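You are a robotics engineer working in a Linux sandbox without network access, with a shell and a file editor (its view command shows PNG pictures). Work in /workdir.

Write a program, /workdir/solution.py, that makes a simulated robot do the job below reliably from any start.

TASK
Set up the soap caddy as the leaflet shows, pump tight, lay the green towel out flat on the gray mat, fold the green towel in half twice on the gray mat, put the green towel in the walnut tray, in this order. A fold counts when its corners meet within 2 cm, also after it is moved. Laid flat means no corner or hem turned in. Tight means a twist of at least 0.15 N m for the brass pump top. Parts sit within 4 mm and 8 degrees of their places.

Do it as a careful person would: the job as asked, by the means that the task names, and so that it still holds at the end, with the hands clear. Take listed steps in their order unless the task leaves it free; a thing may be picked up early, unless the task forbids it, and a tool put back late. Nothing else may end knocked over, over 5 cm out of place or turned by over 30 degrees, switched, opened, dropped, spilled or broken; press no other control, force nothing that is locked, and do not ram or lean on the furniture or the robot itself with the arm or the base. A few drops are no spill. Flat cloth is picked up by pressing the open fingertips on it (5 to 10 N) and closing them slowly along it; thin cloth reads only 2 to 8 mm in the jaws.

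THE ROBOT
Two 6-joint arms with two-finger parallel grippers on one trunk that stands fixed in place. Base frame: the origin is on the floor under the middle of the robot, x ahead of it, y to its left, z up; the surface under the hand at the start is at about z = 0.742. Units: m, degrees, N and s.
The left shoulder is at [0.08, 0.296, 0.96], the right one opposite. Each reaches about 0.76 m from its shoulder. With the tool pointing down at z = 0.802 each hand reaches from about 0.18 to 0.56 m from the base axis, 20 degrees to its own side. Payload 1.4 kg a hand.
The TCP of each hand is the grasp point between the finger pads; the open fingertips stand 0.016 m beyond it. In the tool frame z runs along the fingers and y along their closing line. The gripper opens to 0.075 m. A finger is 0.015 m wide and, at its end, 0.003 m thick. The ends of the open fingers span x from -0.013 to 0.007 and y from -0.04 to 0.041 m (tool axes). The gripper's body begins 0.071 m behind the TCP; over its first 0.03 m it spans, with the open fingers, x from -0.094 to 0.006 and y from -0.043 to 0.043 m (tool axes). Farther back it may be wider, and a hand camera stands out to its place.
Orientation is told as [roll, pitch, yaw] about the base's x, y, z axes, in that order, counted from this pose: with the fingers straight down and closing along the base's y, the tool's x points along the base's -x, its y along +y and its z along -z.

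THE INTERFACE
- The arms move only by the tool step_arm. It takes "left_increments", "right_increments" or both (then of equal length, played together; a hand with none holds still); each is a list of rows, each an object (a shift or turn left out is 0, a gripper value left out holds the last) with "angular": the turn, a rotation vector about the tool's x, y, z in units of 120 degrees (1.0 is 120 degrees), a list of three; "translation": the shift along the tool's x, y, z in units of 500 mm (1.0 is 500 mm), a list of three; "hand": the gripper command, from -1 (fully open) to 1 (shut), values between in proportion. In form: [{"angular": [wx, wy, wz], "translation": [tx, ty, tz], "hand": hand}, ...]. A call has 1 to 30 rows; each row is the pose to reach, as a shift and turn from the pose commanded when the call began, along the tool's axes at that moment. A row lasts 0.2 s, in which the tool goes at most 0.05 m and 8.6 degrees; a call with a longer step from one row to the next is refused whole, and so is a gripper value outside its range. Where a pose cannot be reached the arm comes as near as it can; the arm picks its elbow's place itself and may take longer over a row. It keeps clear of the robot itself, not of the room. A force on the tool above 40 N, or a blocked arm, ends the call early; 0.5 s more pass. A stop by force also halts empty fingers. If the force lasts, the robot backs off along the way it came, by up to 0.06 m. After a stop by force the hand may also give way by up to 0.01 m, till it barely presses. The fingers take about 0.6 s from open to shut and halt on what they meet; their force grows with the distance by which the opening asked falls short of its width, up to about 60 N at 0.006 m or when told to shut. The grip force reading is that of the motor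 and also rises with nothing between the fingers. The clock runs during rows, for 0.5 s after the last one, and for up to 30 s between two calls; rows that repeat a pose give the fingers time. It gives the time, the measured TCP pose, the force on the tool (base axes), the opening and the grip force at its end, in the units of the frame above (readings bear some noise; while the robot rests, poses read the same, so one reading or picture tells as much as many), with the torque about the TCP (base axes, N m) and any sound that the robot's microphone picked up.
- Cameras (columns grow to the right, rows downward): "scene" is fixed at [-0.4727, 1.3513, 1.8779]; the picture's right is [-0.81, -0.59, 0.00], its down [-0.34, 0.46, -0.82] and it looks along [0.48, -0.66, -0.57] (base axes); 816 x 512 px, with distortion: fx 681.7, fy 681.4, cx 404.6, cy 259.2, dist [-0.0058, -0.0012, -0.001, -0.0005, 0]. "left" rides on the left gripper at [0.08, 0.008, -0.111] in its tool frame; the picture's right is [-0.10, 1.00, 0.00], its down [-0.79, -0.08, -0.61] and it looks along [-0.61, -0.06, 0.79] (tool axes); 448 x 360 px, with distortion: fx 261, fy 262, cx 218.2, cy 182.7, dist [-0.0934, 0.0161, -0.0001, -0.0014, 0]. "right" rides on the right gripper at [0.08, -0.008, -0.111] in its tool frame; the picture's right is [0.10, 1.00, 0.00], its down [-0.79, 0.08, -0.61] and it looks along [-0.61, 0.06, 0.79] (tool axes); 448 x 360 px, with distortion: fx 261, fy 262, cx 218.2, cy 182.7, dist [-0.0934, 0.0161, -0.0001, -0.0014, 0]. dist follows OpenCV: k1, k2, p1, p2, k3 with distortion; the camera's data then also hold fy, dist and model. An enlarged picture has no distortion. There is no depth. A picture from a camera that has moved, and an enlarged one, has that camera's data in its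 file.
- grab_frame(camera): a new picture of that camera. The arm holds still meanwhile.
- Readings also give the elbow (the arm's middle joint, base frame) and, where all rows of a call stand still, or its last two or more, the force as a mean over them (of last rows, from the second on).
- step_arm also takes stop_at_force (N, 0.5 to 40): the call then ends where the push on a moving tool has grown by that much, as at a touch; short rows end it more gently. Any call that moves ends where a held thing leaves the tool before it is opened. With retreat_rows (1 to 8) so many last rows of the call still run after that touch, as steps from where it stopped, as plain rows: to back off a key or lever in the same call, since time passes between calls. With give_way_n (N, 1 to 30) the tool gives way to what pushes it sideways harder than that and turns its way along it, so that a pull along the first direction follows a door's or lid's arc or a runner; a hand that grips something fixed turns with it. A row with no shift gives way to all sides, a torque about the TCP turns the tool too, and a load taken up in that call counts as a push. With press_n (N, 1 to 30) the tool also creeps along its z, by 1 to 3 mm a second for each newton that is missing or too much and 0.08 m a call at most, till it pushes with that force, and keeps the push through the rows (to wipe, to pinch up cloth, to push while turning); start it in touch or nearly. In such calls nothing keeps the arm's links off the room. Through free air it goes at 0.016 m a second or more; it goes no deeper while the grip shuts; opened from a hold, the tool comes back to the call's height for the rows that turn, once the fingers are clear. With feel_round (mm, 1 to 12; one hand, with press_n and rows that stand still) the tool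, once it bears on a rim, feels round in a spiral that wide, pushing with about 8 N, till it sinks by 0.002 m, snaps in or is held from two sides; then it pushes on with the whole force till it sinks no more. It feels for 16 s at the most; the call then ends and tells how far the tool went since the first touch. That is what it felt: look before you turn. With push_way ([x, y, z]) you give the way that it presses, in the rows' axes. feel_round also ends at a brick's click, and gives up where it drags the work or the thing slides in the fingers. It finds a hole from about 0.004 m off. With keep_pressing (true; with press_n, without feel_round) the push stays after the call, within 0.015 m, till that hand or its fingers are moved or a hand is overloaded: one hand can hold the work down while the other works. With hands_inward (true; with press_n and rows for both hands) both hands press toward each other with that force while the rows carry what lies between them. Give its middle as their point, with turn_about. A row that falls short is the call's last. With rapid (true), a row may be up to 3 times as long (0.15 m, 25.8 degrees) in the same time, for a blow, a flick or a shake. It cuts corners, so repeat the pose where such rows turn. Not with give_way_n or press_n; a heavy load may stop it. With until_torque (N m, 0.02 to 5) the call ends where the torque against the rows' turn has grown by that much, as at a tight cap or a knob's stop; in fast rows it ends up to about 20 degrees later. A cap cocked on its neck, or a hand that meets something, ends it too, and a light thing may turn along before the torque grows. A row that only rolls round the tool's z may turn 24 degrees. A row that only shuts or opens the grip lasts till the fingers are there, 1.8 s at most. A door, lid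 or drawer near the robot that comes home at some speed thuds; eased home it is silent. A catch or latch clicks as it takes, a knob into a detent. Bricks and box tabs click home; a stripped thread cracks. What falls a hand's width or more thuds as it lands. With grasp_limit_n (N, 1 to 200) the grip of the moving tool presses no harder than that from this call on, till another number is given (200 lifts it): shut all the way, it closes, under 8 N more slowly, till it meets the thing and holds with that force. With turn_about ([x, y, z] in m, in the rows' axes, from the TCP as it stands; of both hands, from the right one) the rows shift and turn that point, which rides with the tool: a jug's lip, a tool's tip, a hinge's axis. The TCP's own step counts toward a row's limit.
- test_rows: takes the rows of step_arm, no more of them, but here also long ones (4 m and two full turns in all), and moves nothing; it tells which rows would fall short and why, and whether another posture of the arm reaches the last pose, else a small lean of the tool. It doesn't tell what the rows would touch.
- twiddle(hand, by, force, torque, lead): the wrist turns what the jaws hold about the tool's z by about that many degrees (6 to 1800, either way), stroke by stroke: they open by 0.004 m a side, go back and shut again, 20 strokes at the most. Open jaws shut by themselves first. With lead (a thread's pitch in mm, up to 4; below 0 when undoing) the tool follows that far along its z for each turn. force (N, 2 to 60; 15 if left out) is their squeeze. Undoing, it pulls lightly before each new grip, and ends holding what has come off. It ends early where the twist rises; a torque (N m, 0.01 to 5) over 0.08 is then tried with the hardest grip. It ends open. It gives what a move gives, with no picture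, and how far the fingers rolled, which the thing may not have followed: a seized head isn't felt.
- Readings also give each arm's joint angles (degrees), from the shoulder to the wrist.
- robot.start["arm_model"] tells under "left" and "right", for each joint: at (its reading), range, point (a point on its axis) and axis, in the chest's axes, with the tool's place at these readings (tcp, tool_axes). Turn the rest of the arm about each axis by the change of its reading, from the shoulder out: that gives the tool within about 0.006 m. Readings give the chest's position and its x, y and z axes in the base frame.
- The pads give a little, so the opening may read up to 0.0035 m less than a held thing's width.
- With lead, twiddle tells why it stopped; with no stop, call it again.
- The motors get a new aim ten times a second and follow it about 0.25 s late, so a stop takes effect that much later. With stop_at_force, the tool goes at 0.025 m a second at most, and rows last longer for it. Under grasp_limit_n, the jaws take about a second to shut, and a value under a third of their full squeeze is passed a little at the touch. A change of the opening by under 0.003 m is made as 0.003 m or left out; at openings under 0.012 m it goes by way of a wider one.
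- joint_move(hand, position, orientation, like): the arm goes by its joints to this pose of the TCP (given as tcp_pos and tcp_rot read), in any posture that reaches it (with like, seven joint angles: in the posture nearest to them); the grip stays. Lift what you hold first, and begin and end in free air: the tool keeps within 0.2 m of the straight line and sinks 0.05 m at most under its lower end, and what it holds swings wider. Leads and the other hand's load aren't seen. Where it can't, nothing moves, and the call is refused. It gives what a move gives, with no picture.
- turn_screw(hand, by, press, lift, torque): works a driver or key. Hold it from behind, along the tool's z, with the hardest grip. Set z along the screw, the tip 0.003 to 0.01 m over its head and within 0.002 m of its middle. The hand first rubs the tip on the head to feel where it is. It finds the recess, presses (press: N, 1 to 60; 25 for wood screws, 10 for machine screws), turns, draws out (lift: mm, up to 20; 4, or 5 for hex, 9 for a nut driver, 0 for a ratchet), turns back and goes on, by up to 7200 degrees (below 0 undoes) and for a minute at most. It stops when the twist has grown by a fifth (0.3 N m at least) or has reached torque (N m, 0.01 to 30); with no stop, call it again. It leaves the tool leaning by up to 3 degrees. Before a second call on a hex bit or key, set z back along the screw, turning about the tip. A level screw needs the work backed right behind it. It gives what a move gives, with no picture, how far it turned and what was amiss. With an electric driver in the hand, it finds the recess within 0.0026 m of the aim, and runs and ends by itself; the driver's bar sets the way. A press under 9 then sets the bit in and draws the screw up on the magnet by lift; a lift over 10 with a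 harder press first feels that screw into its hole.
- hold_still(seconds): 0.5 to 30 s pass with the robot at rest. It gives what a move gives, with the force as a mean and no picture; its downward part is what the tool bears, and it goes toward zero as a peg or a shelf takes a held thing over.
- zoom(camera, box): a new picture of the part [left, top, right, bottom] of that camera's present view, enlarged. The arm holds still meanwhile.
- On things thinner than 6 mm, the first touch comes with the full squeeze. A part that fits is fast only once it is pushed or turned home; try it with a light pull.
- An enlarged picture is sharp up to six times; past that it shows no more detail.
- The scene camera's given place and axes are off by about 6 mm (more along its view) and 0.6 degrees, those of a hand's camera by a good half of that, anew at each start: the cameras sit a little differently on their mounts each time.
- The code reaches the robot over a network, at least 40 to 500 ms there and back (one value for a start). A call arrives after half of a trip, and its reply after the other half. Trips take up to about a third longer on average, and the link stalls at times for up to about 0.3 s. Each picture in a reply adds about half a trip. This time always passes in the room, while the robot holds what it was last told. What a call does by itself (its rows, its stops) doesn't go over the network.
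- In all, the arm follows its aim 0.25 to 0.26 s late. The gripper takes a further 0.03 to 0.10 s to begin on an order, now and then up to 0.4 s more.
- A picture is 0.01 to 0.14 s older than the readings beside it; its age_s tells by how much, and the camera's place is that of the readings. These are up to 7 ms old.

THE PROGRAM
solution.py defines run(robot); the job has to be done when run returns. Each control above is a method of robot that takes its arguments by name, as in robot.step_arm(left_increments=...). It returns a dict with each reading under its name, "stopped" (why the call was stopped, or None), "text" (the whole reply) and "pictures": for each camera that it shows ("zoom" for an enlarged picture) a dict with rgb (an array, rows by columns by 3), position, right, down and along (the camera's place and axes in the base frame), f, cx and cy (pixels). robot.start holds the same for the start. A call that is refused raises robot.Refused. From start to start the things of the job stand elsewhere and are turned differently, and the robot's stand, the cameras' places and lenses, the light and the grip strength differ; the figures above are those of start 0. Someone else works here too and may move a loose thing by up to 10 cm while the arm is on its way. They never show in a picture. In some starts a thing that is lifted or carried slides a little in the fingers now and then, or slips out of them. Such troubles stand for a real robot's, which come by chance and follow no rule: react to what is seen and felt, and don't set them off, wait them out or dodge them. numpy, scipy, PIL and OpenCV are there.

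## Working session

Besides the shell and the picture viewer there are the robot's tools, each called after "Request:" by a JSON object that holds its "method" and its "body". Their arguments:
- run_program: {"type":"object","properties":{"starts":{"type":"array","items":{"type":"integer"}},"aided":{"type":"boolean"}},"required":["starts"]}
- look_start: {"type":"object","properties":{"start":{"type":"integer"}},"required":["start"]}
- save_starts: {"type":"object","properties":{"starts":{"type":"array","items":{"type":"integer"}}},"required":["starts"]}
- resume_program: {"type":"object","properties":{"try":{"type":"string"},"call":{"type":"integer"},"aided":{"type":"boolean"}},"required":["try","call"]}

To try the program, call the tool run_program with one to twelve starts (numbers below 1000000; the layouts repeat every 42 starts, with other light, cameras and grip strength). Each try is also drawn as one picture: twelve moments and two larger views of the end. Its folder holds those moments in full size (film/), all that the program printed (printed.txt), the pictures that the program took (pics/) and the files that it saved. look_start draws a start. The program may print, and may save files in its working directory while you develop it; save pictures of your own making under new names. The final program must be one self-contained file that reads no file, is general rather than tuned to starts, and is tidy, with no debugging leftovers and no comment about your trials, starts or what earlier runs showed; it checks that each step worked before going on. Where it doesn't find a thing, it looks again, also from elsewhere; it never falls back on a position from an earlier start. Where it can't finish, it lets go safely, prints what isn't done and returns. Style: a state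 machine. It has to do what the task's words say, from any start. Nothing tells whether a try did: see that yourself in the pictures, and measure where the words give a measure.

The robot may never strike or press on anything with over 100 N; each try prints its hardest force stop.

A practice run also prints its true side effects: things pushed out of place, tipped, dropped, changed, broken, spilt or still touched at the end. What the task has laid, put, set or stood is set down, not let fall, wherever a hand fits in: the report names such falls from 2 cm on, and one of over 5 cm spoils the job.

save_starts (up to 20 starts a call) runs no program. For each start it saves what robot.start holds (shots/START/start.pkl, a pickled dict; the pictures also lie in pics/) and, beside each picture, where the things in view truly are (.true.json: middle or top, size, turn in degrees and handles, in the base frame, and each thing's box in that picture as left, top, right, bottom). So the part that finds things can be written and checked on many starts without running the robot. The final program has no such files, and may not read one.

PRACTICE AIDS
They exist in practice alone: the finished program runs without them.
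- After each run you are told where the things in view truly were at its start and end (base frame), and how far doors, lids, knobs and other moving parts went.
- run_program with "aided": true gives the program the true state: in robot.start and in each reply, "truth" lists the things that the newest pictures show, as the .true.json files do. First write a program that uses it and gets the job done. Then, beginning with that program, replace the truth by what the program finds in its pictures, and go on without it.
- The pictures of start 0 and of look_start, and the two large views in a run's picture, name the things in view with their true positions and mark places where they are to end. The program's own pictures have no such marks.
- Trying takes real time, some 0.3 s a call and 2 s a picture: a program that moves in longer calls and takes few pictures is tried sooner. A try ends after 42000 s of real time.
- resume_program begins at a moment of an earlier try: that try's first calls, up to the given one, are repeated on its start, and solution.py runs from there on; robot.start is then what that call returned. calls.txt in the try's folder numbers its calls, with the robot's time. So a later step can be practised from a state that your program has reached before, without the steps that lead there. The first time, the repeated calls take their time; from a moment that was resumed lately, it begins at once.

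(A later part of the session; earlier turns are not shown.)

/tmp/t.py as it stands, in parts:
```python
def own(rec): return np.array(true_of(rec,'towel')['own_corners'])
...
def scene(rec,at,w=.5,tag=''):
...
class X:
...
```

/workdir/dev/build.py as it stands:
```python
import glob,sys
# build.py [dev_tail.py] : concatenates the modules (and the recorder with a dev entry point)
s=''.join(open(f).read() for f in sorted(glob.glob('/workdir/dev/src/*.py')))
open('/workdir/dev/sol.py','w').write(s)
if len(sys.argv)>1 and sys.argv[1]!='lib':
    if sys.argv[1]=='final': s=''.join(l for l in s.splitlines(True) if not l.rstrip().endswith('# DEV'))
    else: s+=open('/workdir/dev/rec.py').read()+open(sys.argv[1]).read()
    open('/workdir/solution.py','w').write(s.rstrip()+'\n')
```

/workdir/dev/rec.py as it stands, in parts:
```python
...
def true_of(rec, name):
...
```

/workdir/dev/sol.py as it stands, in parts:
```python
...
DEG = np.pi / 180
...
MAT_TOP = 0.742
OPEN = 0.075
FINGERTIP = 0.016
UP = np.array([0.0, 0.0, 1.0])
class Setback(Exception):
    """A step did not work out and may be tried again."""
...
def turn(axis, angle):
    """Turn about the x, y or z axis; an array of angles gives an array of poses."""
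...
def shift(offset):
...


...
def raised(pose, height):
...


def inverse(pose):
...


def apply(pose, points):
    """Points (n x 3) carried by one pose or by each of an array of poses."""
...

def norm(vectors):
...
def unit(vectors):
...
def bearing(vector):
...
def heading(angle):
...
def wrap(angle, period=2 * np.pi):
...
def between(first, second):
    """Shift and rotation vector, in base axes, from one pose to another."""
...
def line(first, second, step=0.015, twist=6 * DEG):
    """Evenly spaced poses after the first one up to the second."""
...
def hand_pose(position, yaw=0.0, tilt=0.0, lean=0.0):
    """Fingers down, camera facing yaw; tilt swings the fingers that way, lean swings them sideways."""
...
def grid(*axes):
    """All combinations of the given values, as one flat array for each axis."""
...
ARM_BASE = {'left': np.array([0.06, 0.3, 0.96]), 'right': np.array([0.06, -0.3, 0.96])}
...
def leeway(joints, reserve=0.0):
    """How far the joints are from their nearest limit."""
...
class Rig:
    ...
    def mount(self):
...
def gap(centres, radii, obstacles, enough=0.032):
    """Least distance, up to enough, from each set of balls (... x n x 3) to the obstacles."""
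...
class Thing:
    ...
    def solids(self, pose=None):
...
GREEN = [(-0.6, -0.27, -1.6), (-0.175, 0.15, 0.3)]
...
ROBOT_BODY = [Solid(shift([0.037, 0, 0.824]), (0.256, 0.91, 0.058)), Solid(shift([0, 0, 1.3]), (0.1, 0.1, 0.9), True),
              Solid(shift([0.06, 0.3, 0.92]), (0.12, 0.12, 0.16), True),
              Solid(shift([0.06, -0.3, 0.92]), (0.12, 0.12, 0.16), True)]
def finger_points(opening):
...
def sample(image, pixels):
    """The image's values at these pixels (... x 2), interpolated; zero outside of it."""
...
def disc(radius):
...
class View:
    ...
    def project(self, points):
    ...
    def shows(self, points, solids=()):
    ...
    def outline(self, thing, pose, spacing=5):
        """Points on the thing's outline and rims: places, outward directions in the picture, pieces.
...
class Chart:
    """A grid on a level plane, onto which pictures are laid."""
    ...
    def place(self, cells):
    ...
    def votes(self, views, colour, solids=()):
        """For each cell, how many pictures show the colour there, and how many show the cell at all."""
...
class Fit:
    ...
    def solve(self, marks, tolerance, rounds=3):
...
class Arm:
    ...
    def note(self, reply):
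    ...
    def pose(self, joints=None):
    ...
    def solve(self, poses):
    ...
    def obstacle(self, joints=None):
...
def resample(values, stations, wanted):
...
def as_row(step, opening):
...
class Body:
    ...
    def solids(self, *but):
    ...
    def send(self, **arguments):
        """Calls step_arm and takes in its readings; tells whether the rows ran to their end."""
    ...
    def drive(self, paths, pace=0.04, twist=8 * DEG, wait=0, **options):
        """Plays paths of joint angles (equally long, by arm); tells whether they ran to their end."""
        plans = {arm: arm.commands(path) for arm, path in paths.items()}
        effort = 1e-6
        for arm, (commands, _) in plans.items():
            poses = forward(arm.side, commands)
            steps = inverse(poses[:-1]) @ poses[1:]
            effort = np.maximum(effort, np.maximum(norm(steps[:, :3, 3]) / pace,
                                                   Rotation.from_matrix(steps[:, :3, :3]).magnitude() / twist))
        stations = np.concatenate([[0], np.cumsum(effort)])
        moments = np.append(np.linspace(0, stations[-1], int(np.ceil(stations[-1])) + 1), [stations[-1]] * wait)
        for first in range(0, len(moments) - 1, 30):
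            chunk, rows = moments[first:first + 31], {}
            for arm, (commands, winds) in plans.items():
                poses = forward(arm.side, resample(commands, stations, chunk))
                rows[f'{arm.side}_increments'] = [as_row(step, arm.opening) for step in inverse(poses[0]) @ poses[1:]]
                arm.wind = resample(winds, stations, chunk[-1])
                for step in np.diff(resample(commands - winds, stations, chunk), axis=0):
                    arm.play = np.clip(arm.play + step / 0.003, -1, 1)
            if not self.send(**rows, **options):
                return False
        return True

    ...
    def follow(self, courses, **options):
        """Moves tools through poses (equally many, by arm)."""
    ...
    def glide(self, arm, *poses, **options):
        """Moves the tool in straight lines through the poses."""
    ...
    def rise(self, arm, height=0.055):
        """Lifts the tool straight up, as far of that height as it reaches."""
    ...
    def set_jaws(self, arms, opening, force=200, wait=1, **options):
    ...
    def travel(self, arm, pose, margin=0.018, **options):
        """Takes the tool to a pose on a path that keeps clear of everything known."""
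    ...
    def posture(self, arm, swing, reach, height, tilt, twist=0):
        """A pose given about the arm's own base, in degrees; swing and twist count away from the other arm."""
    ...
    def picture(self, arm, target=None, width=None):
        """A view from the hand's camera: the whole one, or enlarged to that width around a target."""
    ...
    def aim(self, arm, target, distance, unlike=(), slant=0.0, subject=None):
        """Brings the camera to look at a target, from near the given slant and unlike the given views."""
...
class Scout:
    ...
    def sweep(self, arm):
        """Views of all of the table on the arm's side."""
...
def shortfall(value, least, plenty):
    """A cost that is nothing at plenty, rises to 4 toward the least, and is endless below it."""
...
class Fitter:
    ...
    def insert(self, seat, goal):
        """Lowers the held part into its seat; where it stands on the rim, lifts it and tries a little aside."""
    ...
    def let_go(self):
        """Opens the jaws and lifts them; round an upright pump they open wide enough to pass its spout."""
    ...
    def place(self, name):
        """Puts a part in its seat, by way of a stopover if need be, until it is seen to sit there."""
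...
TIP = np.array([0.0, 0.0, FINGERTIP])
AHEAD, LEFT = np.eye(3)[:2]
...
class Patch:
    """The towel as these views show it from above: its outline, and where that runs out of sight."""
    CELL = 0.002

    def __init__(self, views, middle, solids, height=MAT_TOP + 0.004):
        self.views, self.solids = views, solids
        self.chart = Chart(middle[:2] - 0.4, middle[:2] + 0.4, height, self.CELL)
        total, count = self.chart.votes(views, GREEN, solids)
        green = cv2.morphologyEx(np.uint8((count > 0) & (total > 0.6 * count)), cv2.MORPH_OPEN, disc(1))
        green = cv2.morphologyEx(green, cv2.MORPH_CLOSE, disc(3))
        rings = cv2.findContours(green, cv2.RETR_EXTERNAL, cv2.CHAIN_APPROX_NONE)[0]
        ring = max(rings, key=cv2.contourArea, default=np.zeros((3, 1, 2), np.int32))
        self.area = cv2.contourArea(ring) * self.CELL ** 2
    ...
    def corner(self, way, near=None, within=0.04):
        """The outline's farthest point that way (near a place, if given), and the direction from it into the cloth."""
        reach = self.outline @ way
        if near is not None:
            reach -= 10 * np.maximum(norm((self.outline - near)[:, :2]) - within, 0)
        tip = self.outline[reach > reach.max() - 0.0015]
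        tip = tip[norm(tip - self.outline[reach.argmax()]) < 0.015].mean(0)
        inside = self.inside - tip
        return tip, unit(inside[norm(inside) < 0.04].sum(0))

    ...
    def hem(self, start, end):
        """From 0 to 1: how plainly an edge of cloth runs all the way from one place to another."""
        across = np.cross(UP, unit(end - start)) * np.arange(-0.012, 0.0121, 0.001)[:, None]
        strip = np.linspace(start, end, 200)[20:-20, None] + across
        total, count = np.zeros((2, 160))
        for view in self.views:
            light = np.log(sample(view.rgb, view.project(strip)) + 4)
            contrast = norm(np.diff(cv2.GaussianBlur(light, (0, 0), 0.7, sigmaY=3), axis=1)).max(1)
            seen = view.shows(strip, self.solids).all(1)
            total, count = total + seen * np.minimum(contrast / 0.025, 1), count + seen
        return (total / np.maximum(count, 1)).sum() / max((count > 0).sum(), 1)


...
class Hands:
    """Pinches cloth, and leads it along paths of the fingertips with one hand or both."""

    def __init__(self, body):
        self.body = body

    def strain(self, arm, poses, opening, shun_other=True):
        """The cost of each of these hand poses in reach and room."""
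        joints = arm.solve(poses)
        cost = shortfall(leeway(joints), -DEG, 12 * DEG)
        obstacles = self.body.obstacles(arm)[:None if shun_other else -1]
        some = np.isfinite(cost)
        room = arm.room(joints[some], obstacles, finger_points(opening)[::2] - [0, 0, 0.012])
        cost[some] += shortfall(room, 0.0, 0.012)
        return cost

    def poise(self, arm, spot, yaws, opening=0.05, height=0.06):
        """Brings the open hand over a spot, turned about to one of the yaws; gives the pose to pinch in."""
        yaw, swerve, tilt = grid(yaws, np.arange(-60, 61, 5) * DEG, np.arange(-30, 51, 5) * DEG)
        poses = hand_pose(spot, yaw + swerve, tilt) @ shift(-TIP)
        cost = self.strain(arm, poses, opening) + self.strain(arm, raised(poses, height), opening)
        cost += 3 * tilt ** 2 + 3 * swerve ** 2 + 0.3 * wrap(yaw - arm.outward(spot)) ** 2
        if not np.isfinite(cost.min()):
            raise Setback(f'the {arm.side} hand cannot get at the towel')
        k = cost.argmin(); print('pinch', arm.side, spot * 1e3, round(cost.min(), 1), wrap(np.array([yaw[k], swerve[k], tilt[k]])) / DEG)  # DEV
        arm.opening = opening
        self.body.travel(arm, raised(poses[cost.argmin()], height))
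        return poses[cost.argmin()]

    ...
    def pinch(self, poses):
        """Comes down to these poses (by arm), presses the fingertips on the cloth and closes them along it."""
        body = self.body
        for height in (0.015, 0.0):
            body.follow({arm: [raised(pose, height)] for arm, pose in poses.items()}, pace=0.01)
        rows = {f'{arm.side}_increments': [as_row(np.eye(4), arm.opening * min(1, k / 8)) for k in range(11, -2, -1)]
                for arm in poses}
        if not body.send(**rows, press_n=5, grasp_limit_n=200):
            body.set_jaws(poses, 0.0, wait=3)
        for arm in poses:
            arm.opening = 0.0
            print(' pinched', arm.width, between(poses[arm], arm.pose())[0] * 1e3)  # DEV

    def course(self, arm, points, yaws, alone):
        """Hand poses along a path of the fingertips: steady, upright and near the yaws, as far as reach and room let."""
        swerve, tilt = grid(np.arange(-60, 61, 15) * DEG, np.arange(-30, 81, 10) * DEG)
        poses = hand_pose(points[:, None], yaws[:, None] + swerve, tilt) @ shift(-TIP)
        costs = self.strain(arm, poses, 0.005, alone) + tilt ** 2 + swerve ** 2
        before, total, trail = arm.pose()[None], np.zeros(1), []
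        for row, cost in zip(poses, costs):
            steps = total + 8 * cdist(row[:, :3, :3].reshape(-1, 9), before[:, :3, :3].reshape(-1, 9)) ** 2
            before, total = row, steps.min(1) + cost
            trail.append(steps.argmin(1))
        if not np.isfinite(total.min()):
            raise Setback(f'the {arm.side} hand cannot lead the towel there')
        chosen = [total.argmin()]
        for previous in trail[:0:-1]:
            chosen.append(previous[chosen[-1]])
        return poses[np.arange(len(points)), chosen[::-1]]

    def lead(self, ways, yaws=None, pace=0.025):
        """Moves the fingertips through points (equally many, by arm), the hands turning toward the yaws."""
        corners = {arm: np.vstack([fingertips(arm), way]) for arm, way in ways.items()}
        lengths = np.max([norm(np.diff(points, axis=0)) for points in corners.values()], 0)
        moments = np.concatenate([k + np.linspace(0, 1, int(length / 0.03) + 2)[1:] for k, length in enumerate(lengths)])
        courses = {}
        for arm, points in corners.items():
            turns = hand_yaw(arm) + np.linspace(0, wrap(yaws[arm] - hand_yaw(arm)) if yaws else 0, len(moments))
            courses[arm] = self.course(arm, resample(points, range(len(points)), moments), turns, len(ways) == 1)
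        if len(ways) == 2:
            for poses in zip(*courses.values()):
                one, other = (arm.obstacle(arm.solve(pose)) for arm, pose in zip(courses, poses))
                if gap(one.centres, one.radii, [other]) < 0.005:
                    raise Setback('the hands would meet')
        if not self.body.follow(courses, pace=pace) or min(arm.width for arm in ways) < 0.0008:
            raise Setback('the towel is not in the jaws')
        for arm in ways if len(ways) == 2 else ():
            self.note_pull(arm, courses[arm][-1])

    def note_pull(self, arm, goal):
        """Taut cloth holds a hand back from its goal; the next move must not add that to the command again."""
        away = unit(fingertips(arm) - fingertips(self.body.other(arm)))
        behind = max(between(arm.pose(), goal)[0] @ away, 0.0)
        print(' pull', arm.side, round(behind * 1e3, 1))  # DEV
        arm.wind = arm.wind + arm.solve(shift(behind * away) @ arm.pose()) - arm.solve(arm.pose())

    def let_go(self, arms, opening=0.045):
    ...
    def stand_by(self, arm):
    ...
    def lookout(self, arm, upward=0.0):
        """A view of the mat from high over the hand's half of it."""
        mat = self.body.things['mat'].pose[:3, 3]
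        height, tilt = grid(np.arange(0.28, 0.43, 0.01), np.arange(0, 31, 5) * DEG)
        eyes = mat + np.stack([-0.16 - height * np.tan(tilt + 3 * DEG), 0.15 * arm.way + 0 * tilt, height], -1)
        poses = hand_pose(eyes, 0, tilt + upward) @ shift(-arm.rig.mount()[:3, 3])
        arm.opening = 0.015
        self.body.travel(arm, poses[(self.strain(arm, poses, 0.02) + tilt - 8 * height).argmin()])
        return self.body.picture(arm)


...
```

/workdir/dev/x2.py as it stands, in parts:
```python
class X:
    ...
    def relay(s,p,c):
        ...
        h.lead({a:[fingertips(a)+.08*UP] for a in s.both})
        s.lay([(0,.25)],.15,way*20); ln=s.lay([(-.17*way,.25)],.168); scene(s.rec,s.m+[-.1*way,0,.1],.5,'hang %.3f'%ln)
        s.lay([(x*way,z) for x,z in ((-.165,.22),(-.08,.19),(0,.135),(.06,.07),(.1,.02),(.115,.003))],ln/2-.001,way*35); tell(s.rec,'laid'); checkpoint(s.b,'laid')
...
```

```bash
cd /workdir/dev && cat > t_c.py <<'E'
def rel(rec,tag,u):
    c=own(rec); c=c[np.argsort(c[:,2])] if 0 else c; d=(c-c.mean(0))*1e3; print('!!',tag,'out',(d@u).round(),'side',(d@np.cross(UP,u)).round(),'z',(c[:,2]*1e3-742).round(),'spread',round(cdist(d[:,:2],d[:,:2]).max()),true_of(rec,'towel')['top_z'])
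def main(rec):
    v=int(os.path.basename(os.getcwd())[:3])-45
    spine,bite,lean,op=[(1,.025,14,.075),(0,.025,14,.075),(1,.015,30,.075),(0,.015,30,.075)][v]
    x=X(rec,'040_start0/cp_194.pkl' if spine else '041_start0/cp_196.pkl'); h,m,b=x.h,x.m,x.b; a=x.R; h.stand_by(x.L); lean*=-DEG
    T=b.things['tray'].pose; c=np.array([.308,.087,MAT_TOP] if spine else [.306,-.073,MAT_TOP]); M=shift(T[:3,3]+.006*UP)@turn('z',wrap(bearing(T[:3,0]),np.pi))@shift(-c)
    d=-LEFT; g=c+(.089-bite)*d; u=LEFT if spine else d; rel(rec,'before',u)
    P=h.poise(a,g,[0],op); P=raised(P@shift(TIP)@turn('x',lean)@shift(-TIP),op/2*abs(np.sin(lean)))
    h.pinch({a:P}); b.picture(a); rel(rec,'pinched %.4f'%a.width,u); Q=a.pose()
    at=lambda f,z:shift(-f*d+z*UP)@Q
    b.glide(a,at(0,.03),at(-.02,.06),M@at(.12,.06),pace=.015); scene(rec,T[:3,3]+.1*LEFT,.3); b.glide(a,M@at(.03,.05),M@at(0,.025),pace=.012)
    b.glide(a,M@at(0,.004),pace=.01); h.let_go([a],.06); b.aim(a,T[:3,3],.25,slant=50*DEG); b.picture(a,T[:3,3],.25); rel(rec,'tray',M[:3,:3]@u)
E
cat x.py x2.py t_c.py > /tmp/t.py; python build.py /tmp/t.py
```

```text
(no output)
```

Request:
{"method": "resume_program", "body": {"try": "040_start0", "call": 194, "aided": true}}

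```text
start 0: the program ran to its end; ended at 382 s after 14 calls; force stops 0; side effects: none; picture: runs/045_start0/film.png
truly, at the start (base frame, m): square soap bottle middle [0.246, 0.501, 0.785], turned -20.0 degrees; votive candle middle [0.324, 0.486, 0.765], turned -176.0 degrees; soap dish middle [0.208, 0.345, 0.749], turned -14.0 degrees; guest soap middle [0.222, 0.265, 0.751], turned 6.0 degrees; brass pump top middle [0.443, 0.532, 0.755], turned -149.0 degrees; green towel middle [0.533, -0.331, 0.759], its own corners [[0.515, -0.233, 0.743], [0.481, -0.344, 0.743], [0.479, -0.415, 0.763], [0.588, -0.232, 0.743]], 34% lying open; gray mat top [0.355, 0.005, 0.742], turned -90.0 degrees; walnut tray top [0.293, -0.38, 0.746], turned -101.0 degrees; marble soap caddy middle [0.35, 0.31, 0.751], turned -90.0 degrees; pump stand middle [0.399, 0.433, 0.76], turned -90.0 degrees; soap caddy leaflet middle [0.685, 0.189, 0.873], turned -96.0 degrees; walnut tray middle [0.293, -0.38, 0.751], turned -101.0 degrees
truly, at the end (base frame, m): square soap bottle middle [0.246, 0.501, 0.785], turned -20.0 degrees; votive candle middle [0.324, 0.486, 0.765], turned -176.0 degrees; soap dish middle [0.208, 0.345, 0.749], turned -14.0 degrees; guest soap middle [0.222, 0.265, 0.751], turned 6.0 degrees; brass pump top middle [0.443, 0.532, 0.755], turned -149.0 degrees; green towel middle [0.29, -0.393, 0.758], its own corners [[0.253, -0.295, 0.75], [0.245, -0.307, 0.771], [0.253, -0.293, 0.764], [0.248, -0.295, 0.756]], 26% lying open; gray mat top [0.355, 0.005, 0.742], turned -90.0 degrees; walnut tray top [0.293, -0.38, 0.746], turned -101.0 degrees; walnut tray middle [0.293, -0.38, 0.751], turned -101.0 degrees; pump stand middle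 [0.399, 0.433, 0.76], turned -90.0 degrees; marble soap caddy middle [0.35, 0.31, 0.751], turned -90.0 degrees
!! before out [ 4. -8.  5.  1.] side [-4.  1. -1.  4.] z [ 4. 25. 18.  9.] spread 13 0.774
!! pinched 0.0114 out [ 3. -9.  4.  1.] side [-3. -0. -0.  4.] z [ 4. 25. 19.  9.] spread 13 0.79
!! 202  [[276,-205,743],[271,-210,763],[275,-200,755],[269,-205,749]] 0.18 0.857
!! tray out [  3. -10.   5.   2.] side [-3.  3. -2.  2.] z [ 8. 29. 22. 14.] spread 16 0.776
```

Request:
{"method": "resume_program", "body": {"try": "041_start0", "call": 196, "aided": true}}

```text
start 0: the program ran to its end; ended at 387 s after 14 calls; force stops 0; side effects: none; picture: runs/046_start0/film.png
truly, at the start (base frame, m): square soap bottle middle [0.246, 0.501, 0.785], turned -20.0 degrees; votive candle middle [0.324, 0.486, 0.765], turned -176.0 degrees; soap dish middle [0.208, 0.345, 0.749], turned -14.0 degrees; guest soap middle [0.222, 0.265, 0.751], turned 6.0 degrees; brass pump top middle [0.443, 0.532, 0.755], turned -149.0 degrees; green towel middle [0.533, -0.331, 0.759], its own corners [[0.515, -0.233, 0.743], [0.481, -0.344, 0.743], [0.479, -0.415, 0.763], [0.588, -0.232, 0.743]], 34% lying open; gray mat top [0.355, 0.005, 0.742], turned -90.0 degrees; walnut tray top [0.293, -0.38, 0.746], turned -101.0 degrees; marble soap caddy middle [0.35, 0.31, 0.751], turned -90.0 degrees; pump stand middle [0.399, 0.433, 0.76], turned -90.0 degrees; soap caddy leaflet middle [0.685, 0.189, 0.873], turned -96.0 degrees; walnut tray middle [0.293, -0.38, 0.751], turned -101.0 degrees
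truly, at the end (base frame, m): square soap bottle middle [0.246, 0.501, 0.785], turned -20.0 degrees; votive candle middle [0.324, 0.486, 0.765], turned -176.0 degrees; soap dish middle [0.208, 0.345, 0.749], turned -14.0 degrees; guest soap middle [0.222, 0.265, 0.751], turned 6.0 degrees; brass pump top middle [0.443, 0.532, 0.755], turned -149.0 degrees; green towel middle [0.286, -0.379, 0.758], its own corners [[0.218, -0.445, 0.767], [0.214, -0.454, 0.749], [0.216, -0.454, 0.754], [0.216, -0.463, 0.759]], 26% lying open; gray mat top [0.355, 0.005, 0.742], turned -90.0 degrees; walnut tray top [0.293, -0.38, 0.746], turned -101.0 degrees; walnut tray middle [0.293, -0.38, 0.751], turned -101.0 degrees; pump stand middle [0.399, 0.433, 0.76], turned -90.0 degrees; marble soap caddy middle [0.35, 0.31, 0.751], turned -90.0 degrees
!! before out [-8.  2. -2.  8.] side [ 5. -2. -6.  3.] z [21.  3.  8. 12.] spread 16 0.773
!! pinched 0.0124 out [-38.  15.  10.  15.] side [-4. -2. -4.  9.] z [67.  3. 24. 32.] spread 54 0.809
!! 204  [[269,-292,866],[267,-360,805],[260,-353,825],[272,-358,837]] 0.19 0.866
!! tray out [-9.  0.  0.  9.] side [ 0. -2.  0.  2.] z [25.  7. 12. 17.] spread 18 0.776
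```

Request:
{"method": "resume_program", "body": {"try": "040_start0", "call": 194, "aided": true}}

```text
start 0: the program ran to its end; ended at 384 s after 14 calls; force stops 0; side effects: none; picture: runs/047_start0/film.png
truly, at the start (base frame, m): square soap bottle middle [0.246, 0.501, 0.785], turned -20.0 degrees; votive candle middle [0.324, 0.486, 0.765], turned -176.0 degrees; soap dish middle [0.208, 0.345, 0.749], turned -14.0 degrees; guest soap middle [0.222, 0.265, 0.751], turned 6.0 degrees; brass pump top middle [0.443, 0.532, 0.755], turned -149.0 degrees; green towel middle [0.533, -0.331, 0.759], its own corners [[0.515, -0.233, 0.743], [0.481, -0.344, 0.743], [0.479, -0.415, 0.763], [0.588, -0.232, 0.743]], 34% lying open; gray mat top [0.355, 0.005, 0.742], turned -90.0 degrees; walnut tray top [0.293, -0.38, 0.746], turned -101.0 degrees; marble soap caddy middle [0.35, 0.31, 0.751], turned -90.0 degrees; pump stand middle [0.399, 0.433, 0.76], turned -90.0 degrees; soap caddy leaflet middle [0.685, 0.189, 0.873], turned -96.0 degrees; walnut tray middle [0.293, -0.38, 0.751], turned -101.0 degrees
truly, at the end (base frame, m): square soap bottle middle [0.246, 0.501, 0.785], turned -20.0 degrees; votive candle middle [0.324, 0.486, 0.765], turned -176.0 degrees; soap dish middle [0.208, 0.345, 0.749], turned -14.0 degrees; guest soap middle [0.222, 0.265, 0.751], turned 6.0 degrees; brass pump top middle [0.443, 0.532, 0.755], turned -149.0 degrees; green towel middle [0.29, -0.365, 0.758], its own corners [[0.252, -0.264, 0.753], [0.246, -0.284, 0.771], [0.252, -0.271, 0.766], [0.248, -0.263, 0.761]], 27% lying open; gray mat top [0.355, 0.005, 0.742], turned -90.0 degrees; walnut tray top [0.293, -0.38, 0.746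], turned -101.0 degrees; walnut tray middle [0.293, -0.38, 0.751], turned -101.0 degrees; pump stand middle [0.399, 0.433, 0.76], turned -90.0 degrees; marble soap caddy middle [0.35, 0.31, 0.751], turned -90.0 degrees
!! before out [ 4. -8.  5.  1.] side [-4.  1. -1.  4.] z [ 4. 25. 18.  9.] spread 13 0.774
!! pinched 0.0083 out [  4. -10.   4.   2.] side [-3.  0. -1.  4.] z [ 4. 25. 19. 10.] spread 14 0.773
!! 202  [[272,-171,747],[268,-187,764],[270,-175,761],[265,-173,753]] 0.22 0.836
!! tray out [  7. -14.  -0.   7.] side [-1.  1. -3.  3.] z [11. 29. 24. 19.] spread 21 0.776
```

Request:
{"method": "resume_program", "body": {"try": "041_start0", "call": 196, "aided": true}}

```text
start 0: the program ran to its end; ended at 384 s after 14 calls; force stops 0; side effects: none; picture: runs/048_start0/film.png
truly, at the start (base frame, m): square soap bottle middle [0.246, 0.501, 0.785], turned -20.0 degrees; votive candle middle [0.324, 0.486, 0.765], turned -176.0 degrees; soap dish middle [0.208, 0.345, 0.749], turned -14.0 degrees; guest soap middle [0.222, 0.265, 0.751], turned 6.0 degrees; brass pump top middle [0.443, 0.532, 0.755], turned -149.0 degrees; green towel middle [0.533, -0.331, 0.759], its own corners [[0.515, -0.233, 0.743], [0.481, -0.344, 0.743], [0.479, -0.415, 0.763], [0.588, -0.232, 0.743]], 34% lying open; gray mat top [0.355, 0.005, 0.742], turned -90.0 degrees; walnut tray top [0.293, -0.38, 0.746], turned -101.0 degrees; marble soap caddy middle [0.35, 0.31, 0.751], turned -90.0 degrees; pump stand middle [0.399, 0.433, 0.76], turned -90.0 degrees; soap caddy leaflet middle [0.685, 0.189, 0.873], turned -96.0 degrees; walnut tray middle [0.293, -0.38, 0.751], turned -101.0 degrees
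truly, at the end (base frame, m): square soap bottle middle [0.246, 0.501, 0.785], turned -20.0 degrees; votive candle middle [0.324, 0.486, 0.765], turned -176.0 degrees; soap dish middle [0.208, 0.345, 0.749], turned -14.0 degrees; guest soap middle [0.222, 0.265, 0.751], turned 6.0 degrees; brass pump top middle [0.443, 0.532, 0.755], turned -149.0 degrees; green towel middle [0.287, -0.366, 0.759], its own corners [[0.214, -0.43, 0.766], [0.21, -0.428, 0.749], [0.207, -0.432, 0.754], [0.211, -0.444, 0.756]], 27% lying open; gray mat top [0.355, 0.005, 0.742], turned -90.0 degrees; walnut tray top [0.293, -0.38, 0.746], turned -101.0 degrees; walnut tray middle [0.293, -0.38, 0.751], turned -101.0 degrees; pump stand middle [0.399, 0.433, 0.76], turned -90.0 degrees; marble soap caddy middle [0.35, 0.31, 0.751], turned -90.0 degrees
!! before out [-8.  2. -2.  8.] side [ 5. -2. -6.  3.] z [21.  3.  8. 12.] spread 16 0.773
!! pinched 0.0080 out [-12.   4.   1.   7.] side [ 8. -2. -9.  2.] z [42.  4.  9. 23.] spread 21 0.784
!! 204  [[260,-311,836],[251,-337,792],[244,-333,803],[253,-339,820]] 0.23 0.836
!! tray out [-4. -5. -1. 10.] side [ 3. -2. -4.  3.] z [24.  7. 12. 14.] spread 16 0.78
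```

```bash
cd /workdir/dev
cp src/70_cloth.py /tmp/70_old.py
cat > src/70_cloth.py <<'E'
# ---------------------------------------------------------------- seeing and holding cloth

TOWEL_SIZES = np.array([(0.355, 0.255), (0.355, 0.128), (0.18, 0.13)])
TIP = np.array([0.0, 0.0, FINGERTIP])
AHEAD, LEFT = np.eye(3)[:2]
EMPTY = 0.0008


def on_mat(place, height=0.0):
    return np.append(place[:2], MAT_TOP + height)


def hand_yaw(arm):
    return bearing(arm.pose()[:3, 1]) - np.pi / 2


def fingertips(arm):
    return apply(arm.pose(), TIP)


class Patch:
    """The towel as these views show it from above: its outline, and where that runs out of sight.

    The smallest rectangle around it has its length along a direction that points to the left.
    """
    CELL = 0.002

    def __init__(self, views, around, solids, layers=1):
        self.views, self.solids = views, solids
        green, hidden = True, False
        for height in (0.002 * layers, 0.005 * layers):
            self.chart = Chart(around[:2] - 0.4, around[:2] + 0.4, MAT_TOP + height, self.CELL)
            total, count = self.chart.votes(views, GREEN, solids)
            green, hidden = green & (total > 0.5 * count), hidden | (count == 0)
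        green = cv2.morphologyEx(cv2.morphologyEx(np.uint8(green), cv2.MORPH_OPEN, disc(1)), cv2.MORPH_CLOSE, disc(3))
        rings = cv2.findContours(green, cv2.RETR_EXTERNAL, cv2.CHAIN_APPROX_NONE)[0]
        ring = max(rings, key=cv2.contourArea, default=np.zeros((3, 1, 2), np.int32))
        self.area = cv2.contourArea(ring) * self.CELL ** 2
        self.outline = self.chart.place(ring[:, 0])
        self.inside = self.chart.points[cv2.drawContours(np.zeros_like(green), [ring], 0, 1, -1) > 0]
        self.middle = self.inside.mean(0)
        self.unsure = self.outline[cv2.dilate(np.uint8(hidden), disc(3))[ring[:, 0, 1], ring[:, 0, 0]] > 0]
        box = self.chart.place(cv2.boxPoints(cv2.minAreaRect(ring)))
        sides = sorted(np.diff(box[:3], axis=0), key=norm, reverse=True)
        self.size = norm(np.array(sides))
        self.along = heading(bearing(sides[0]) % np.pi)
        self.across = np.cross(self.along, UP)

    def corner(self, way, near=None, within=0.04):
        """The outline's farthest point that way (near a place, if given), and the direction from it into the cloth."""
        reach = self.outline @ unit(way)
        if near is not None:
            reach -= 10 * np.maximum(norm((self.outline - near)[:, :2]) - within, 0)
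        tip = self.outline[reach > reach.max() - 0.0015]
        tip = tip[norm(tip - self.outline[reach.argmax()]) < 0.015].mean(0)
        inside = self.inside - tip
        return tip, unit(inside[norm(inside) < 0.04].sum(0))

    def sharp_corners(self):
        before, after = (unit(np.roll(self.outline, k, 0) - self.outline) for k in (14, -14))
        sharpness = norm(before + after) * np.sign(np.cross(before, after)[:, 2])
        found = []
        while sharpness.max() > 0.85:
            best = sharpness.argmax()
            found.append(self.corner(-before[best] - after[best], self.outline[best], 0.01))
            sharpness[norm(self.outline - self.outline[best]) < 0.035] = 0
        return found

    def square_corner(self, end, side):
        """Where a rectangular towel has its corner: at the left or right end (1, -1), far or near (1, -1)."""
        return self.corner(end * self.along + side * self.across)[0]

    def end(self, end):
        """The middle of a rectangular towel's left or right end."""
        return (self.square_corner(end, 1) + self.square_corner(end, -1)) / 2

    def misfit(self, folds):
        """How far the outline and its corners are off the rectangle of a towel with so many folds."""
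        half, axes = TOWEL_SIZES[folds] / 2, np.array([self.along, self.across])
        signs = np.array(list(itertools.product((-1, 1), repeat=2)))
        corners = np.array([self.square_corner(*sign) for sign in signs])
        short = (half - (corners - self.middle) @ axes.T * signs).sum(-1) / np.sqrt(2)
        beyond = (np.abs((self.outline - self.middle) @ axes.T) - half).max(-1)
        return max(short.max(), np.abs(beyond).max())

    def overhang(self, pose, size):
        """How far the outline passes beyond a rectangle."""
        return (np.abs(apply(inverse(pose), self.outline)[:, :2]) - np.array(size) / 2).max()

    def hem(self, start, end):
        """From 0 to 1: how plainly an edge of cloth runs all the way from one place to another."""
        across = np.cross(UP, unit(end - start)) * np.arange(-0.012, 0.0121, 0.001)[:, None]
        strip = np.linspace(start, end, 200)[20:-20, None] + across
        total, count = np.zeros((2, 160))
        for view in self.views:
            light = np.log(sample(view.rgb, view.project(strip)) + 4)
            contrast = norm(np.diff(cv2.GaussianBlur(light, (0, 0), 0.7, sigmaY=3), axis=1)).max(1)
            seen = view.shows(strip, self.solids).all(1)
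            total, count = total + seen * np.minimum(contrast / 0.025, 1), count + seen
        return (total / np.maximum(count, 1)).sum() / max((count > 0).sum(), 1)

    def long_edges(self):
        """Pairs of corners, the left one first, that may be the ends of a long edge and suit the two hands."""
        corners = sorted(self.sharp_corners(), key=lambda corner: -corner[0][1])
        return [(left, right) for left, right in itertools.combinations(corners, 2)
                if 0.3 < norm(left[0] - right[0]) < 0.38 and left[0][1] - right[0][1] > 0.21]


class Hands:
    """Pinches cloth, and leads it along paths of the fingertips with one hand or both."""

    def __init__(self, body):
        self.body = body

    def patch(self, views, around, layers=1):
        tray = self.body.things['tray']
        return Patch(views, around, self.body.solids(tray) + ROBOT_BODY, layers)

    def strain(self, arm, poses, opening, shun_other=True):
        """The cost of each of these hand poses in reach and room."""
        joints = arm.solve(poses)
        cost = shortfall(leeway(joints), -DEG, 12 * DEG)
        obstacles = self.body.obstacles(arm)[:None if shun_other else -1]
        some = np.isfinite(cost)
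        room = arm.room(joints[some], obstacles, finger_points(opening)[::2] - [0, 0, 0.012])
        cost[some] += shortfall(room, 0.0, 0.012)
        return cost

    def poise(self, arm, spot, yaws, opening, lean=0.0, height=0.06):
        """Brings the open hand over a spot, turned about to one of the yaws; gives the pose to pinch in."""
        yaw, swerve, tilt = grid(yaws, np.arange(-60, 61, 5) * DEG, np.arange(-30, 51, 5) * DEG)
        poses = hand_pose(spot + opening / 2 * abs(np.sin(lean)) * UP, yaw + swerve, tilt, lean) @ shift(-TIP)
        cost = self.strain(arm, poses, opening) + self.strain(arm, raised(poses, height), opening)
        cost += 3 * tilt ** 2 + 6 * swerve ** 2 + 0.3 * wrap(yaw - arm.outward(spot)) ** 2
        if not np.isfinite(cost.min()):
            raise Setback(f'the {arm.side} hand cannot get at the towel')
        k = cost.argmin(); print('poise', arm.side, spot * 1e3, round(cost.min(), 1), wrap(np.array([yaw[k], swerve[k], tilt[k]])) / DEG)  # DEV
        arm.opening = opening
        self.body.travel(arm, raised(poses[cost.argmin()], height))
        return poses[cost.argmin()]

    def drift(self, arm, mark, outward, layers=1):
        """How far a mark on the outline lies from where it was taken to be, as the poised hand's camera shows it."""
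        patch = self.patch([self.body.picture(arm)], mark, layers)
        offset = on_mat(patch.corner(outward, mark, 0.015)[0]) - on_mat(mark)
        print(' drift', arm.side, offset * 1e3)  # DEV
        if norm(offset) > 0.025:
            raise Setback('the towel has moved')
        return offset

    def poise_at_corner(self, arm, corner, yaw=None):
        tip, inward = corner
        yaws = bearing(inward) + np.array([0, np.pi]) if yaw is None else [yaw]
        pose = self.poise(arm, on_mat(tip + 0.018 * inward), yaws, 0.05)
        return shift(self.drift(arm, tip, -inward)) @ pose

    def pinch(self, poses):
        """Comes down to these poses (by arm), presses the fingertips on the cloth and closes them along it."""
        body = self.body
        for height in (0.015, 0.0):
            body.follow({arm: [raised(pose, height)] for arm, pose in poses.items()}, pace=0.01)
        rows = {f'{arm.side}_increments': [as_row(np.eye(4), arm.opening * min(1, k / 8)) for k in range(11, -2, -1)]
                for arm in poses}
        if not body.send(**rows, press_n=5, grasp_limit_n=200):
            body.set_jaws(poses, 0.0, wait=3)
        for arm in poses:
            arm.opening = 0.0
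            print(' pinched', arm.side, arm.width, between(poses[arm], arm.pose())[0] * 1e3)  # DEV
        if min(arm.width for arm in poses) < EMPTY:
            raise Setback('the jaws missed the towel')

    def course(self, arm, points, yaws, alone):
        """Hand poses along a path of the fingertips: steady, upright and near the yaws, as reach and room allow."""
        swerve, tilt = grid(np.arange(-60, 61, 15) * DEG, np.arange(-30, 81, 10) * DEG)
        poses = hand_pose(points[:, None], yaws[:, None] + swerve, tilt) @ shift(-TIP)
        costs = self.strain(arm, poses, 0.005, alone) + tilt ** 2 + swerve ** 2
        before, total, trail = arm.pose()[None], np.zeros(1), []
        for row, cost in zip(poses, costs):
            steps = total + 8 * cdist(row[:, :3, :3].reshape(-1, 9), before[:, :3, :3].reshape(-1, 9)) ** 2
            before, total = row, steps.min(1) + cost
            trail.append(steps.argmin(1))
        if not np.isfinite(total.min()):
            raise Setback(f'the {arm.side} hand cannot lead the towel there')
        chosen = [total.argmin()]
        for previous in trail[:0:-1]:
            chosen.append(previous[chosen[-1]])
        print(' course', arm.side, np.array([swerve[chosen[0]], tilt[chosen[0]]]) / DEG, end='')  # DEV
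        return poses[np.arange(len(points)), chosen[::-1]]

    def lead(self, ways, yaws=None, pace=0.025):
        """Moves the fingertips through points (equally many, by arm), the hands turning toward the yaws."""
        corners = {arm: np.vstack([fingertips(arm), way]) for arm, way in ways.items()}
        lengths = np.max([norm(np.diff(points, axis=0)) for points in corners.values()], 0)
        moments = np.hstack([np.linspace(k, k + 1, int(length / 0.03) + 2)[1:] for k, length in enumerate(lengths)])
        courses = {}
        for arm, points in corners.items():
            turns = hand_yaw(arm) + np.linspace(0, wrap(yaws[arm] - hand_yaw(arm)) if yaws else 0, len(moments))
            courses[arm] = self.course(arm, resample(points, range(len(points)), moments), turns, len(ways) == 1)
        if len(ways) == 2:
            for poses in zip(*courses.values()):
                one, other = (arm.obstacle(arm.solve(pose)) for arm, pose in zip(courses, poses))
                if gap(one.centres, one.radii, [other]) < 0.005:
                    raise Setback('the hands would meet')
        self.carry(courses, pace)
        for arm in ways if len(ways) == 2 else ():
            self.note_pull(arm, courses[arm][-1])

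    def carry(self, courses, pace):
        if not self.body.follow(courses, pace=pace) or min(arm.width for arm in courses) < EMPTY:
            raise Setback('the towel slipped or caught on something')

    def note_pull(self, arm, goal):
        """Taut cloth holds a hand back from its goal; the next move must not add that to the command again."""
        away = unit(fingertips(arm) - fingertips(self.body.other(arm)))
        behind = max(between(arm.pose(), goal)[0] @ away, 0.0)
        arm.wind = arm.wind + arm.solve(shift(behind * away) @ arm.pose()) - arm.solve(arm.pose())

    def let_go(self, arms, opening=0.045):
        self.body.set_jaws(arms, opening, wait=3)
        for arm in arms:
            self.body.rise(arm)

    def stand_by(self, arm):
        self.body.travel(arm, self.body.posture(arm, 25, 0.26, 0.99, 10))

    def lookout(self, arm, upward=0.0):
        """A view of the mat from high over the hand's half of it."""
        mat = self.body.things['mat'].pose[:3, 3]
        height, tilt = grid(np.arange(0.28, 0.43, 0.01), np.arange(0, 31, 5) * DEG)
        eyes = mat + np.stack([-0.16 - height * np.tan(tilt + 3 * DEG), 0.15 * arm.way + 0 * tilt, height], -1)
        poses = hand_pose(eyes, 0, tilt + upward) @ shift(-arm.rig.mount()[:3, 3])
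        arm.opening = 0.015
        self.body.travel(arm, poses[(self.strain(arm, poses, 0.02) + tilt - 8 * height).argmin()])
        return self.body.picture(arm)


E
cat > src/80_towel.py <<'E'
# ---------------------------------------------------------------- spreading, folding and stowing the towel

TRAY_INSIDE = (0.168, 0.218)
HANDY_REACH = 0.42


class Laundry:
    """The steps with the towel. Paths are given as (ahead, left, up) from the middle of the working place."""

    def __init__(self, body, scout):
        self.body, self.scout, self.hands = body, scout, Hands(body)
        self.mat, self.tray = body.things['mat'], body.things['tray']
        self.both = (body.left, body.right)

    def centre(self):
        """Where the flat towel's middle is to lie: on the mat, as handy for the arms as that allows."""
        middle = on_mat(self.mat.pose[:3, 3])
        return middle + np.clip(HANDY_REACH - middle[0], -0.015, 0.015) * AHEAD

    def span(self):
        return norm(fingertips(self.body.left) - fingertips(self.body.right))

    def look(self, layers=1):
        """The towel on the mat, as both cameras show it."""
        views = [self.hands.lookout(arm) for arm in self.both]
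        patch = self.hands.patch(views, self.centre(), layers)
        if len(patch.unsure):
            views += [self.hands.lookout(arm, 20 * DEG) for arm in self.both]
            patch = self.hands.patch(views, self.centre(), layers)
        return patch

    def look_at(self, arm, place, layers):
        views = []
        for distance in (0.32, 0.3):
            self.body.aim(arm, on_mat(place, 0.02), distance, views, 25 * DEG)
            views.append(self.body.picture(arm))
        return self.hands.patch(views, place, layers)

    def search(self):
        """The towel wherever it lies, seen by the hand on its side."""
        for arm in self.both[::-1]:
            self.hands.stand_by(self.body.other(arm))
            patch = self.hands.patch(self.scout.sweep(arm), self.centre() + [0.1, 0.3 * arm.way, 0], 4)
            if patch.area > 0.006:
                return self.look_at(arm, patch.middle, 4)
        raise Setback('the towel was not found')

    def lead_both(self, path, span, toe=None, pace=0.025):
        """Leads the hands abreast along a path of (ahead, up), turning them outward to the toe (degrees)."""
        points = self.centre() + np.insert(path, 1, 0, axis=1)
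        yaws = None if toe is None else {arm: arm.way * toe * DEG for arm in self.both}
        self.hands.lead({arm: points + span / 2 * arm.way * LEFT for arm in self.both}, yaws, pace)

    def put_down(self, arms):
        """Lowers what these hands hold of the towel, away from the caddy and the table's edge, and lets go."""
        goals = {}
        for arm in arms:
            offset = np.clip(fingertips(arm) - self.centre(), [-0.1, -1, -1], [0.12, 0.17, 0.03])
            goals[arm] = [self.centre() + offset]
        if max(fingertips(arm)[2] for arm in arms) > MAT_TOP + 0.04:
            self.hands.lead(goals)
        self.hands.let_go(arms)

    def take_heap(self, patch):
        """Takes up the towel as it lies: on the mat by a tip, elsewhere by its middle. Gives the arm."""
        hands, aside = self.hands, patch.middle[1] - self.centre()[1]
        arm = self.body.left if (patch.middle[1] if abs(aside) < 0.15 else aside) > 0 else self.body.right
        hands.stand_by(self.body.other(arm))
        tips = [corner for corner in patch.sharp_corners() if 0.25 < norm((corner[0] - ARM_BASE[arm.side])[:2]) < 0.55
                and (np.abs(corner[0] - self.centre())[:2] < (0.16, 0.2)).all()]
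        if tips:
            hands.pinch({arm: hands.poise_at_corner(arm, tips[self.body.random.integers(len(tips))])})
        else:
            wanted = patch.middle - 0.02 * heading(arm.outward(patch.middle)) + self.body.random.normal(size=3) * 0.005
            spot = patch.inside[norm(patch.inside - wanted).argmin()]
            hands.pinch({arm: hands.poise(arm, on_mat(spot, 0.01), [arm.outward(spot)], 0.07, height=0.08)})
        return arm

    def trail(self, arm):
        """Lets the towel hang from one hand, then lays it out toward that hand's side, its lowest corner trailing."""
        hands, centre, way = self.hands, self.centre(), arm.way
        start, end = (-0.17, 0.19) if way > 0 else (0.11, -0.26)
        here = on_mat(fingertips(arm))
        inward = unit(centre - 0.05 * AHEAD - here)
        hands.lead({arm: [here + 0.04 * inward + 0.2 * UP, here + 0.12 * inward + 0.38 * UP,
                          centre + [-0.05, start, 0.41]]}, {arm: -50 * way * DEG})
        hands.lead({arm: centre + [(-0.05, start + 0.06 * way, 0.36), (-0.04, end - 0.04 * way, 0.12),
                                   (-0.04, end, 0.1)]}, {arm: -70 * way * DEG})

    def shake_out(self, patch):
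        """Passes the towel from hand to hand until they hold opposite corners, and lays it down folded between them."""
        hands, arm = self.hands, self.take_heap(patch)
        for _ in range(5):
            other = self.body.other(arm)
            self.trail(arm)
            corner = hands.patch([hands.lookout(other)], self.centre()).corner(other.way * LEFT)
            hands.pinch({other: hands.poise_at_corner(other, corner)})
            note(self, 'trail %s %.3f' % (arm.side, self.span()))  # DEV
            if self.span() > 0.36:
                break
            self.put_down([arm])
            hands.stand_by(arm)
            arm = other
        self.lead_both([(-0.03, 0.12), (0, 0.23), (0.13, 0.23)], min(0.416, self.span() + 0.04), -50)
        note(self, 'diagonal %.3f' % self.span(), 1)  # DEV
        self.lead_both([(0.09, 0.18), (-0.06, 0.04), (-0.1, 0.006)], self.span() - 0.004, -70)
        hands.let_go(self.both)

    def lay_out(self, patch, edge):
        """Lifts the towel by the corners of a long edge and lays it down in a shallow arc; gives the way it went."""
        hands, (left, right) = self.hands, (corner[0] for corner in edge)
        normal = np.cross(left - right, UP)
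        way = np.sign((left - patch.middle) @ normal)
        hands.pinch({arm: hands.poise_at_corner(arm, corner, bearing(normal) + arm.way * way * 35 * DEG)
                     for arm, corner in zip(self.both, edge)})
        note(self, 'edge %d' % way)  # DEV
        hands.lead({arm: [fingertips(arm) + 0.08 * UP] for arm in self.both})
        self.lead_both([(0, 0.25)], 0.3, 20 * way)
        self.lead_both([(-0.14 * way, 0.25)], 0.336)
        note(self, 'hang %.3f' % self.span(), 1)  # DEV
        arc = np.array([(-0.135, 0.22), (-0.07, 0.19), (0, 0.135), (0.06, 0.07), (0.1, 0.02), (0.115, 0.003)])
        self.lead_both(arc * [way, 1], self.span() - 0.002, 35 * way)
        hands.let_go(self.both)
        return way

    def fold_lengthwise(self, patch):
        """Lays the near edge on the far one with both hands; a far towel is drawn closer on the way."""
        hands, ahead, poses = self.hands, patch.across, {}
        for arm in self.both:
            tip, outward = patch.square_corner(arm.way, -1), arm.way * patch.along
            pose = hands.poise(arm, on_mat(tip + 0.012 * ahead - 0.02 * outward), [bearing(-outward)], 0.04)
            poses[arm] = shift(hands.drift(arm, tip, outward - ahead)) @ pose
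        hands.pinch(poses)
        note(self, 'pinched')  # DEV
        draw = np.clip(patch.middle[0] + 0.05 - HANDY_REACH, 0, 0.11)
        path = [(-draw, 0.03), (0.033 - draw, 0.055), (0.113 - draw, 0.09)]
        hands.lead({arm: [on_mat(fingertips(arm) + forth * ahead, up) for forth, up in path] for arm in self.both},
                   pace=0.015)
        goals = {}
        for arm in self.both:
            outward = arm.way * patch.along
            expected = patch.square_corner(arm.way, 1) - (draw + 0.015) * ahead
            seen = hands.patch([self.body.picture(arm)], expected).corner(outward + ahead, expected)[0]
            print(' far', (seen - expected) * 1e3)  # DEV
            goals[arm] = on_mat(seen - 0.035 * ahead - 0.02 * outward)
        note(self, 'apex', 1)  # DEV
        for path in ([(-0.035, 0.065), (-0.015, 0.045), (0, 0.03)], [(0, 0.02)]):
            hands.lead({arm: [goals[arm] + forth * ahead + up * UP for forth, up in path] for arm in self.both},
                       pace=0.012)
        note(self, 'over')  # DEV
        hands.let_go(self.both, 0.03)

    def pinch_end(self, arm, patch, end, bite, opening, layers, lean=0.0):
        """Pinches the middle of the folded towel's left or right end, the outer finger coming down beside it."""
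        outward, mark = end * patch.along, patch.end(end)
        pose = self.hands.poise(arm, on_mat(mark - bite * outward), [bearing(patch.across)], opening, end * lean)
        self.hands.pinch({arm: shift(self.hands.drift(arm, mark, outward, layers) @ outward * outward) @ pose})

    def fold_across(self, patch):
        """Lays one end on the other with one hand, while the other hand's camera watches."""
        hands = self.hands
        arm, watcher = self.both if patch.middle[1] > 0.02 else self.both[::-1]
        onward = -arm.way * patch.along
        self.pinch_end(arm, patch, arm.way, 0.012, 0.055, 2)
        note(self, 'pinched')  # DEV
        hands.lead({arm: [on_mat(patch.end(arm.way) + forth * onward, up) for forth, up in ((0.06, 0.07), (0.12, 0.11))]},
                   pace=0.015)
        seen = hands.patch([self.body.picture(watcher)], patch.middle, 2)
        goal = np.mean([seen.corner(onward + side * patch.across, patch.square_corner(watcher.way, side))[0]
                        for side in (-1, 1)], 0)
        print(' end', (goal - patch.end(watcher.way)) * 1e3)  # DEV
        hands.stand_by(watcher)
        for path in ([(0.175, 0.135), (0.09, 0.09), (0.04, 0.045)], [(0.038, 0.032)]):
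            hands.lead({arm: [on_mat(goal - back * onward, up) for back, up in path]}, pace=0.015)
        note(self, 'over', 1)  # DEV
        hands.let_go([arm], 0.04)

    def stow(self, patch):
        """Draws the folded towel into the tray by its right end, which keeps its layers in line."""
        body, hands, arm = self.body, self.hands, self.body.right
        hands.stand_by(body.left)
        self.pinch_end(arm, patch, -1, 0.025, OPEN, 4, 14 * DEG)
        note(self, 'pinched')  # DEV
        hold = arm.pose()
        move = (shift(self.tray.pose[:3, 3] + 0.006 * UP) @ turn('z', wrap(bearing(self.tray.pose[:3, 1]) - bearing(patch.along), np.pi))
                @ shift(-on_mat(patch.middle)))
        start = [shift(back * patch.along + up * UP) @ hold for back, up in ((0, 0.03), (-0.02, 0.06))]
        finish = [move @ shift(back * patch.along + up * UP) @ hold for back, up in ((0.12, 0.06), (0.03, 0.05), (0, 0.025))]
        body.glide(arm, *start, *finish, pace=0.015)
        body.glide(arm, raised(move @ hold, 0.004), pace=0.01)
        hands.let_go([arm], 0.06)


E
cat o5.py t_job.py; sed -n 1,200p replay.py
```

```text
import sys,pickle,glob
exec(open('sol.py').read()+open('rec.py').read())
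class R: start=pickle.load(open('/workdir/shots/0/start.pkl','rb'))
def world(run,cp=None):
    fs=sorted(glob.glob(f'/workdir/runs/{run}/cp_*.pkl'),key=lambda s:int(s.split('_')[-1][:-4]))
    b=Body(R); restore(b,pickle.load(open(fs[-1] if cp is None else f'/workdir/runs/{run}/cp_{cp}.pkl','rb'))); return b
def main(rec):
    j=Job(rec); j.run(); j.body.park(j.body.left); checkpoint(j.body,'end')
import sys,pickle,glob,os
sys.path.insert(0,'/workdir/dev')
for _f in ('/workdir/dev/sol.py','/workdir/dev/rec.py'): exec(compile(open(_f).read(),_f,'exec'))
def rundir(r): return sorted(glob.glob(f'/workdir/runs/*{r}'))[-1]
def read_log(run):
    out=[]; f=open(rundir(run)+'/log.pkl','rb')
    while True:
        try: out.append(pickle.load(f))
        except EOFError: return out
class End(BaseException): pass
class Replay:
    offline=True
    class Refused(Exception): pass
    def __init__(s,run,at=None):
        s.dir=rundir(run); L=read_log(run); s.log={e[0]:e for e in L}; s.start=L[0][3]; s.n=L[0][0] if at is None else at; s.views={}
        F=sorted(glob.glob(s.dir+'/pics/*zoom.png'),key=lambda f:int(os.path.basename(f).split('_')[0])); Z=[e[0] for e in L if e[1]=='zoom']
        s.files=dict(zip(Z,F[len(F)-len(Z):]))
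    def get(s,n):
        r=dict(s.log[n][3])
        r['pictures']={k:dict(p,rgb=cv2.imread(s.files[n])[:,:,::-1]) for k,p in r['pictures'].items() if k=='zoom'}
        return r
    def __getattr__(s,name):
        if name.startswith('__'): raise AttributeError(name)
        def call(**kw):
            s.n+=1
            if s.n not in s.log: raise End()
            if name=='zoom':
                while s.log[s.n][1]!='zoom':
                    s.n+=1
                    if s.n not in s.log: raise End()
            elif s.log[s.n][1]=='zoom':
                s.n-=1; return s.get(max(k for k in s.log if k<=s.n and s.log[k][1]!='zoom'))
            return s.get(s.n)
        return call
def draw(view,things=(),k=1,text=None):
    im=cv2.resize(np.clip(view.rgb[:,:,::-1]*(.7+.3*view.free[...,None]),0,255).astype(np.uint8),None,fx=k,fy=k,interpolation=cv2.INTER_CUBIC)
    for t in things:
        if t.pose is None: continue
        P,_,_=view.outline(t,t.pose); P=P[view.shows(P,others(things,t))]
        for u in view.project(P): cv2.circle(im,tuple(np.round((u+.5)*k-.5).astype(int).tolist()),1,(0,255,0),-1)
    cv2.putText(im,str(text or getattr(view,'n','')),(3,14),0,.5,(0,255,255),1)
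    return im
def sheet(ims,cols,out='/workdir/dev/a.png',scale=1):
    h=max(i.shape[0] for i in ims); w=max(i.shape[1] for i in ims); M=np.zeros((-(-len(ims)//cols)*h,cols*w,3),np.uint8)
    for k,i in enumerate(ims): M[k//cols*h:k//cols*h+i.shape[0],k%cols*w:k%cols*w+i.shape[1]]=i
    cv2.imwrite(out,cv2.resize(M,None,fx=scale,fy=scale,interpolation=cv2.INTER_AREA))
```

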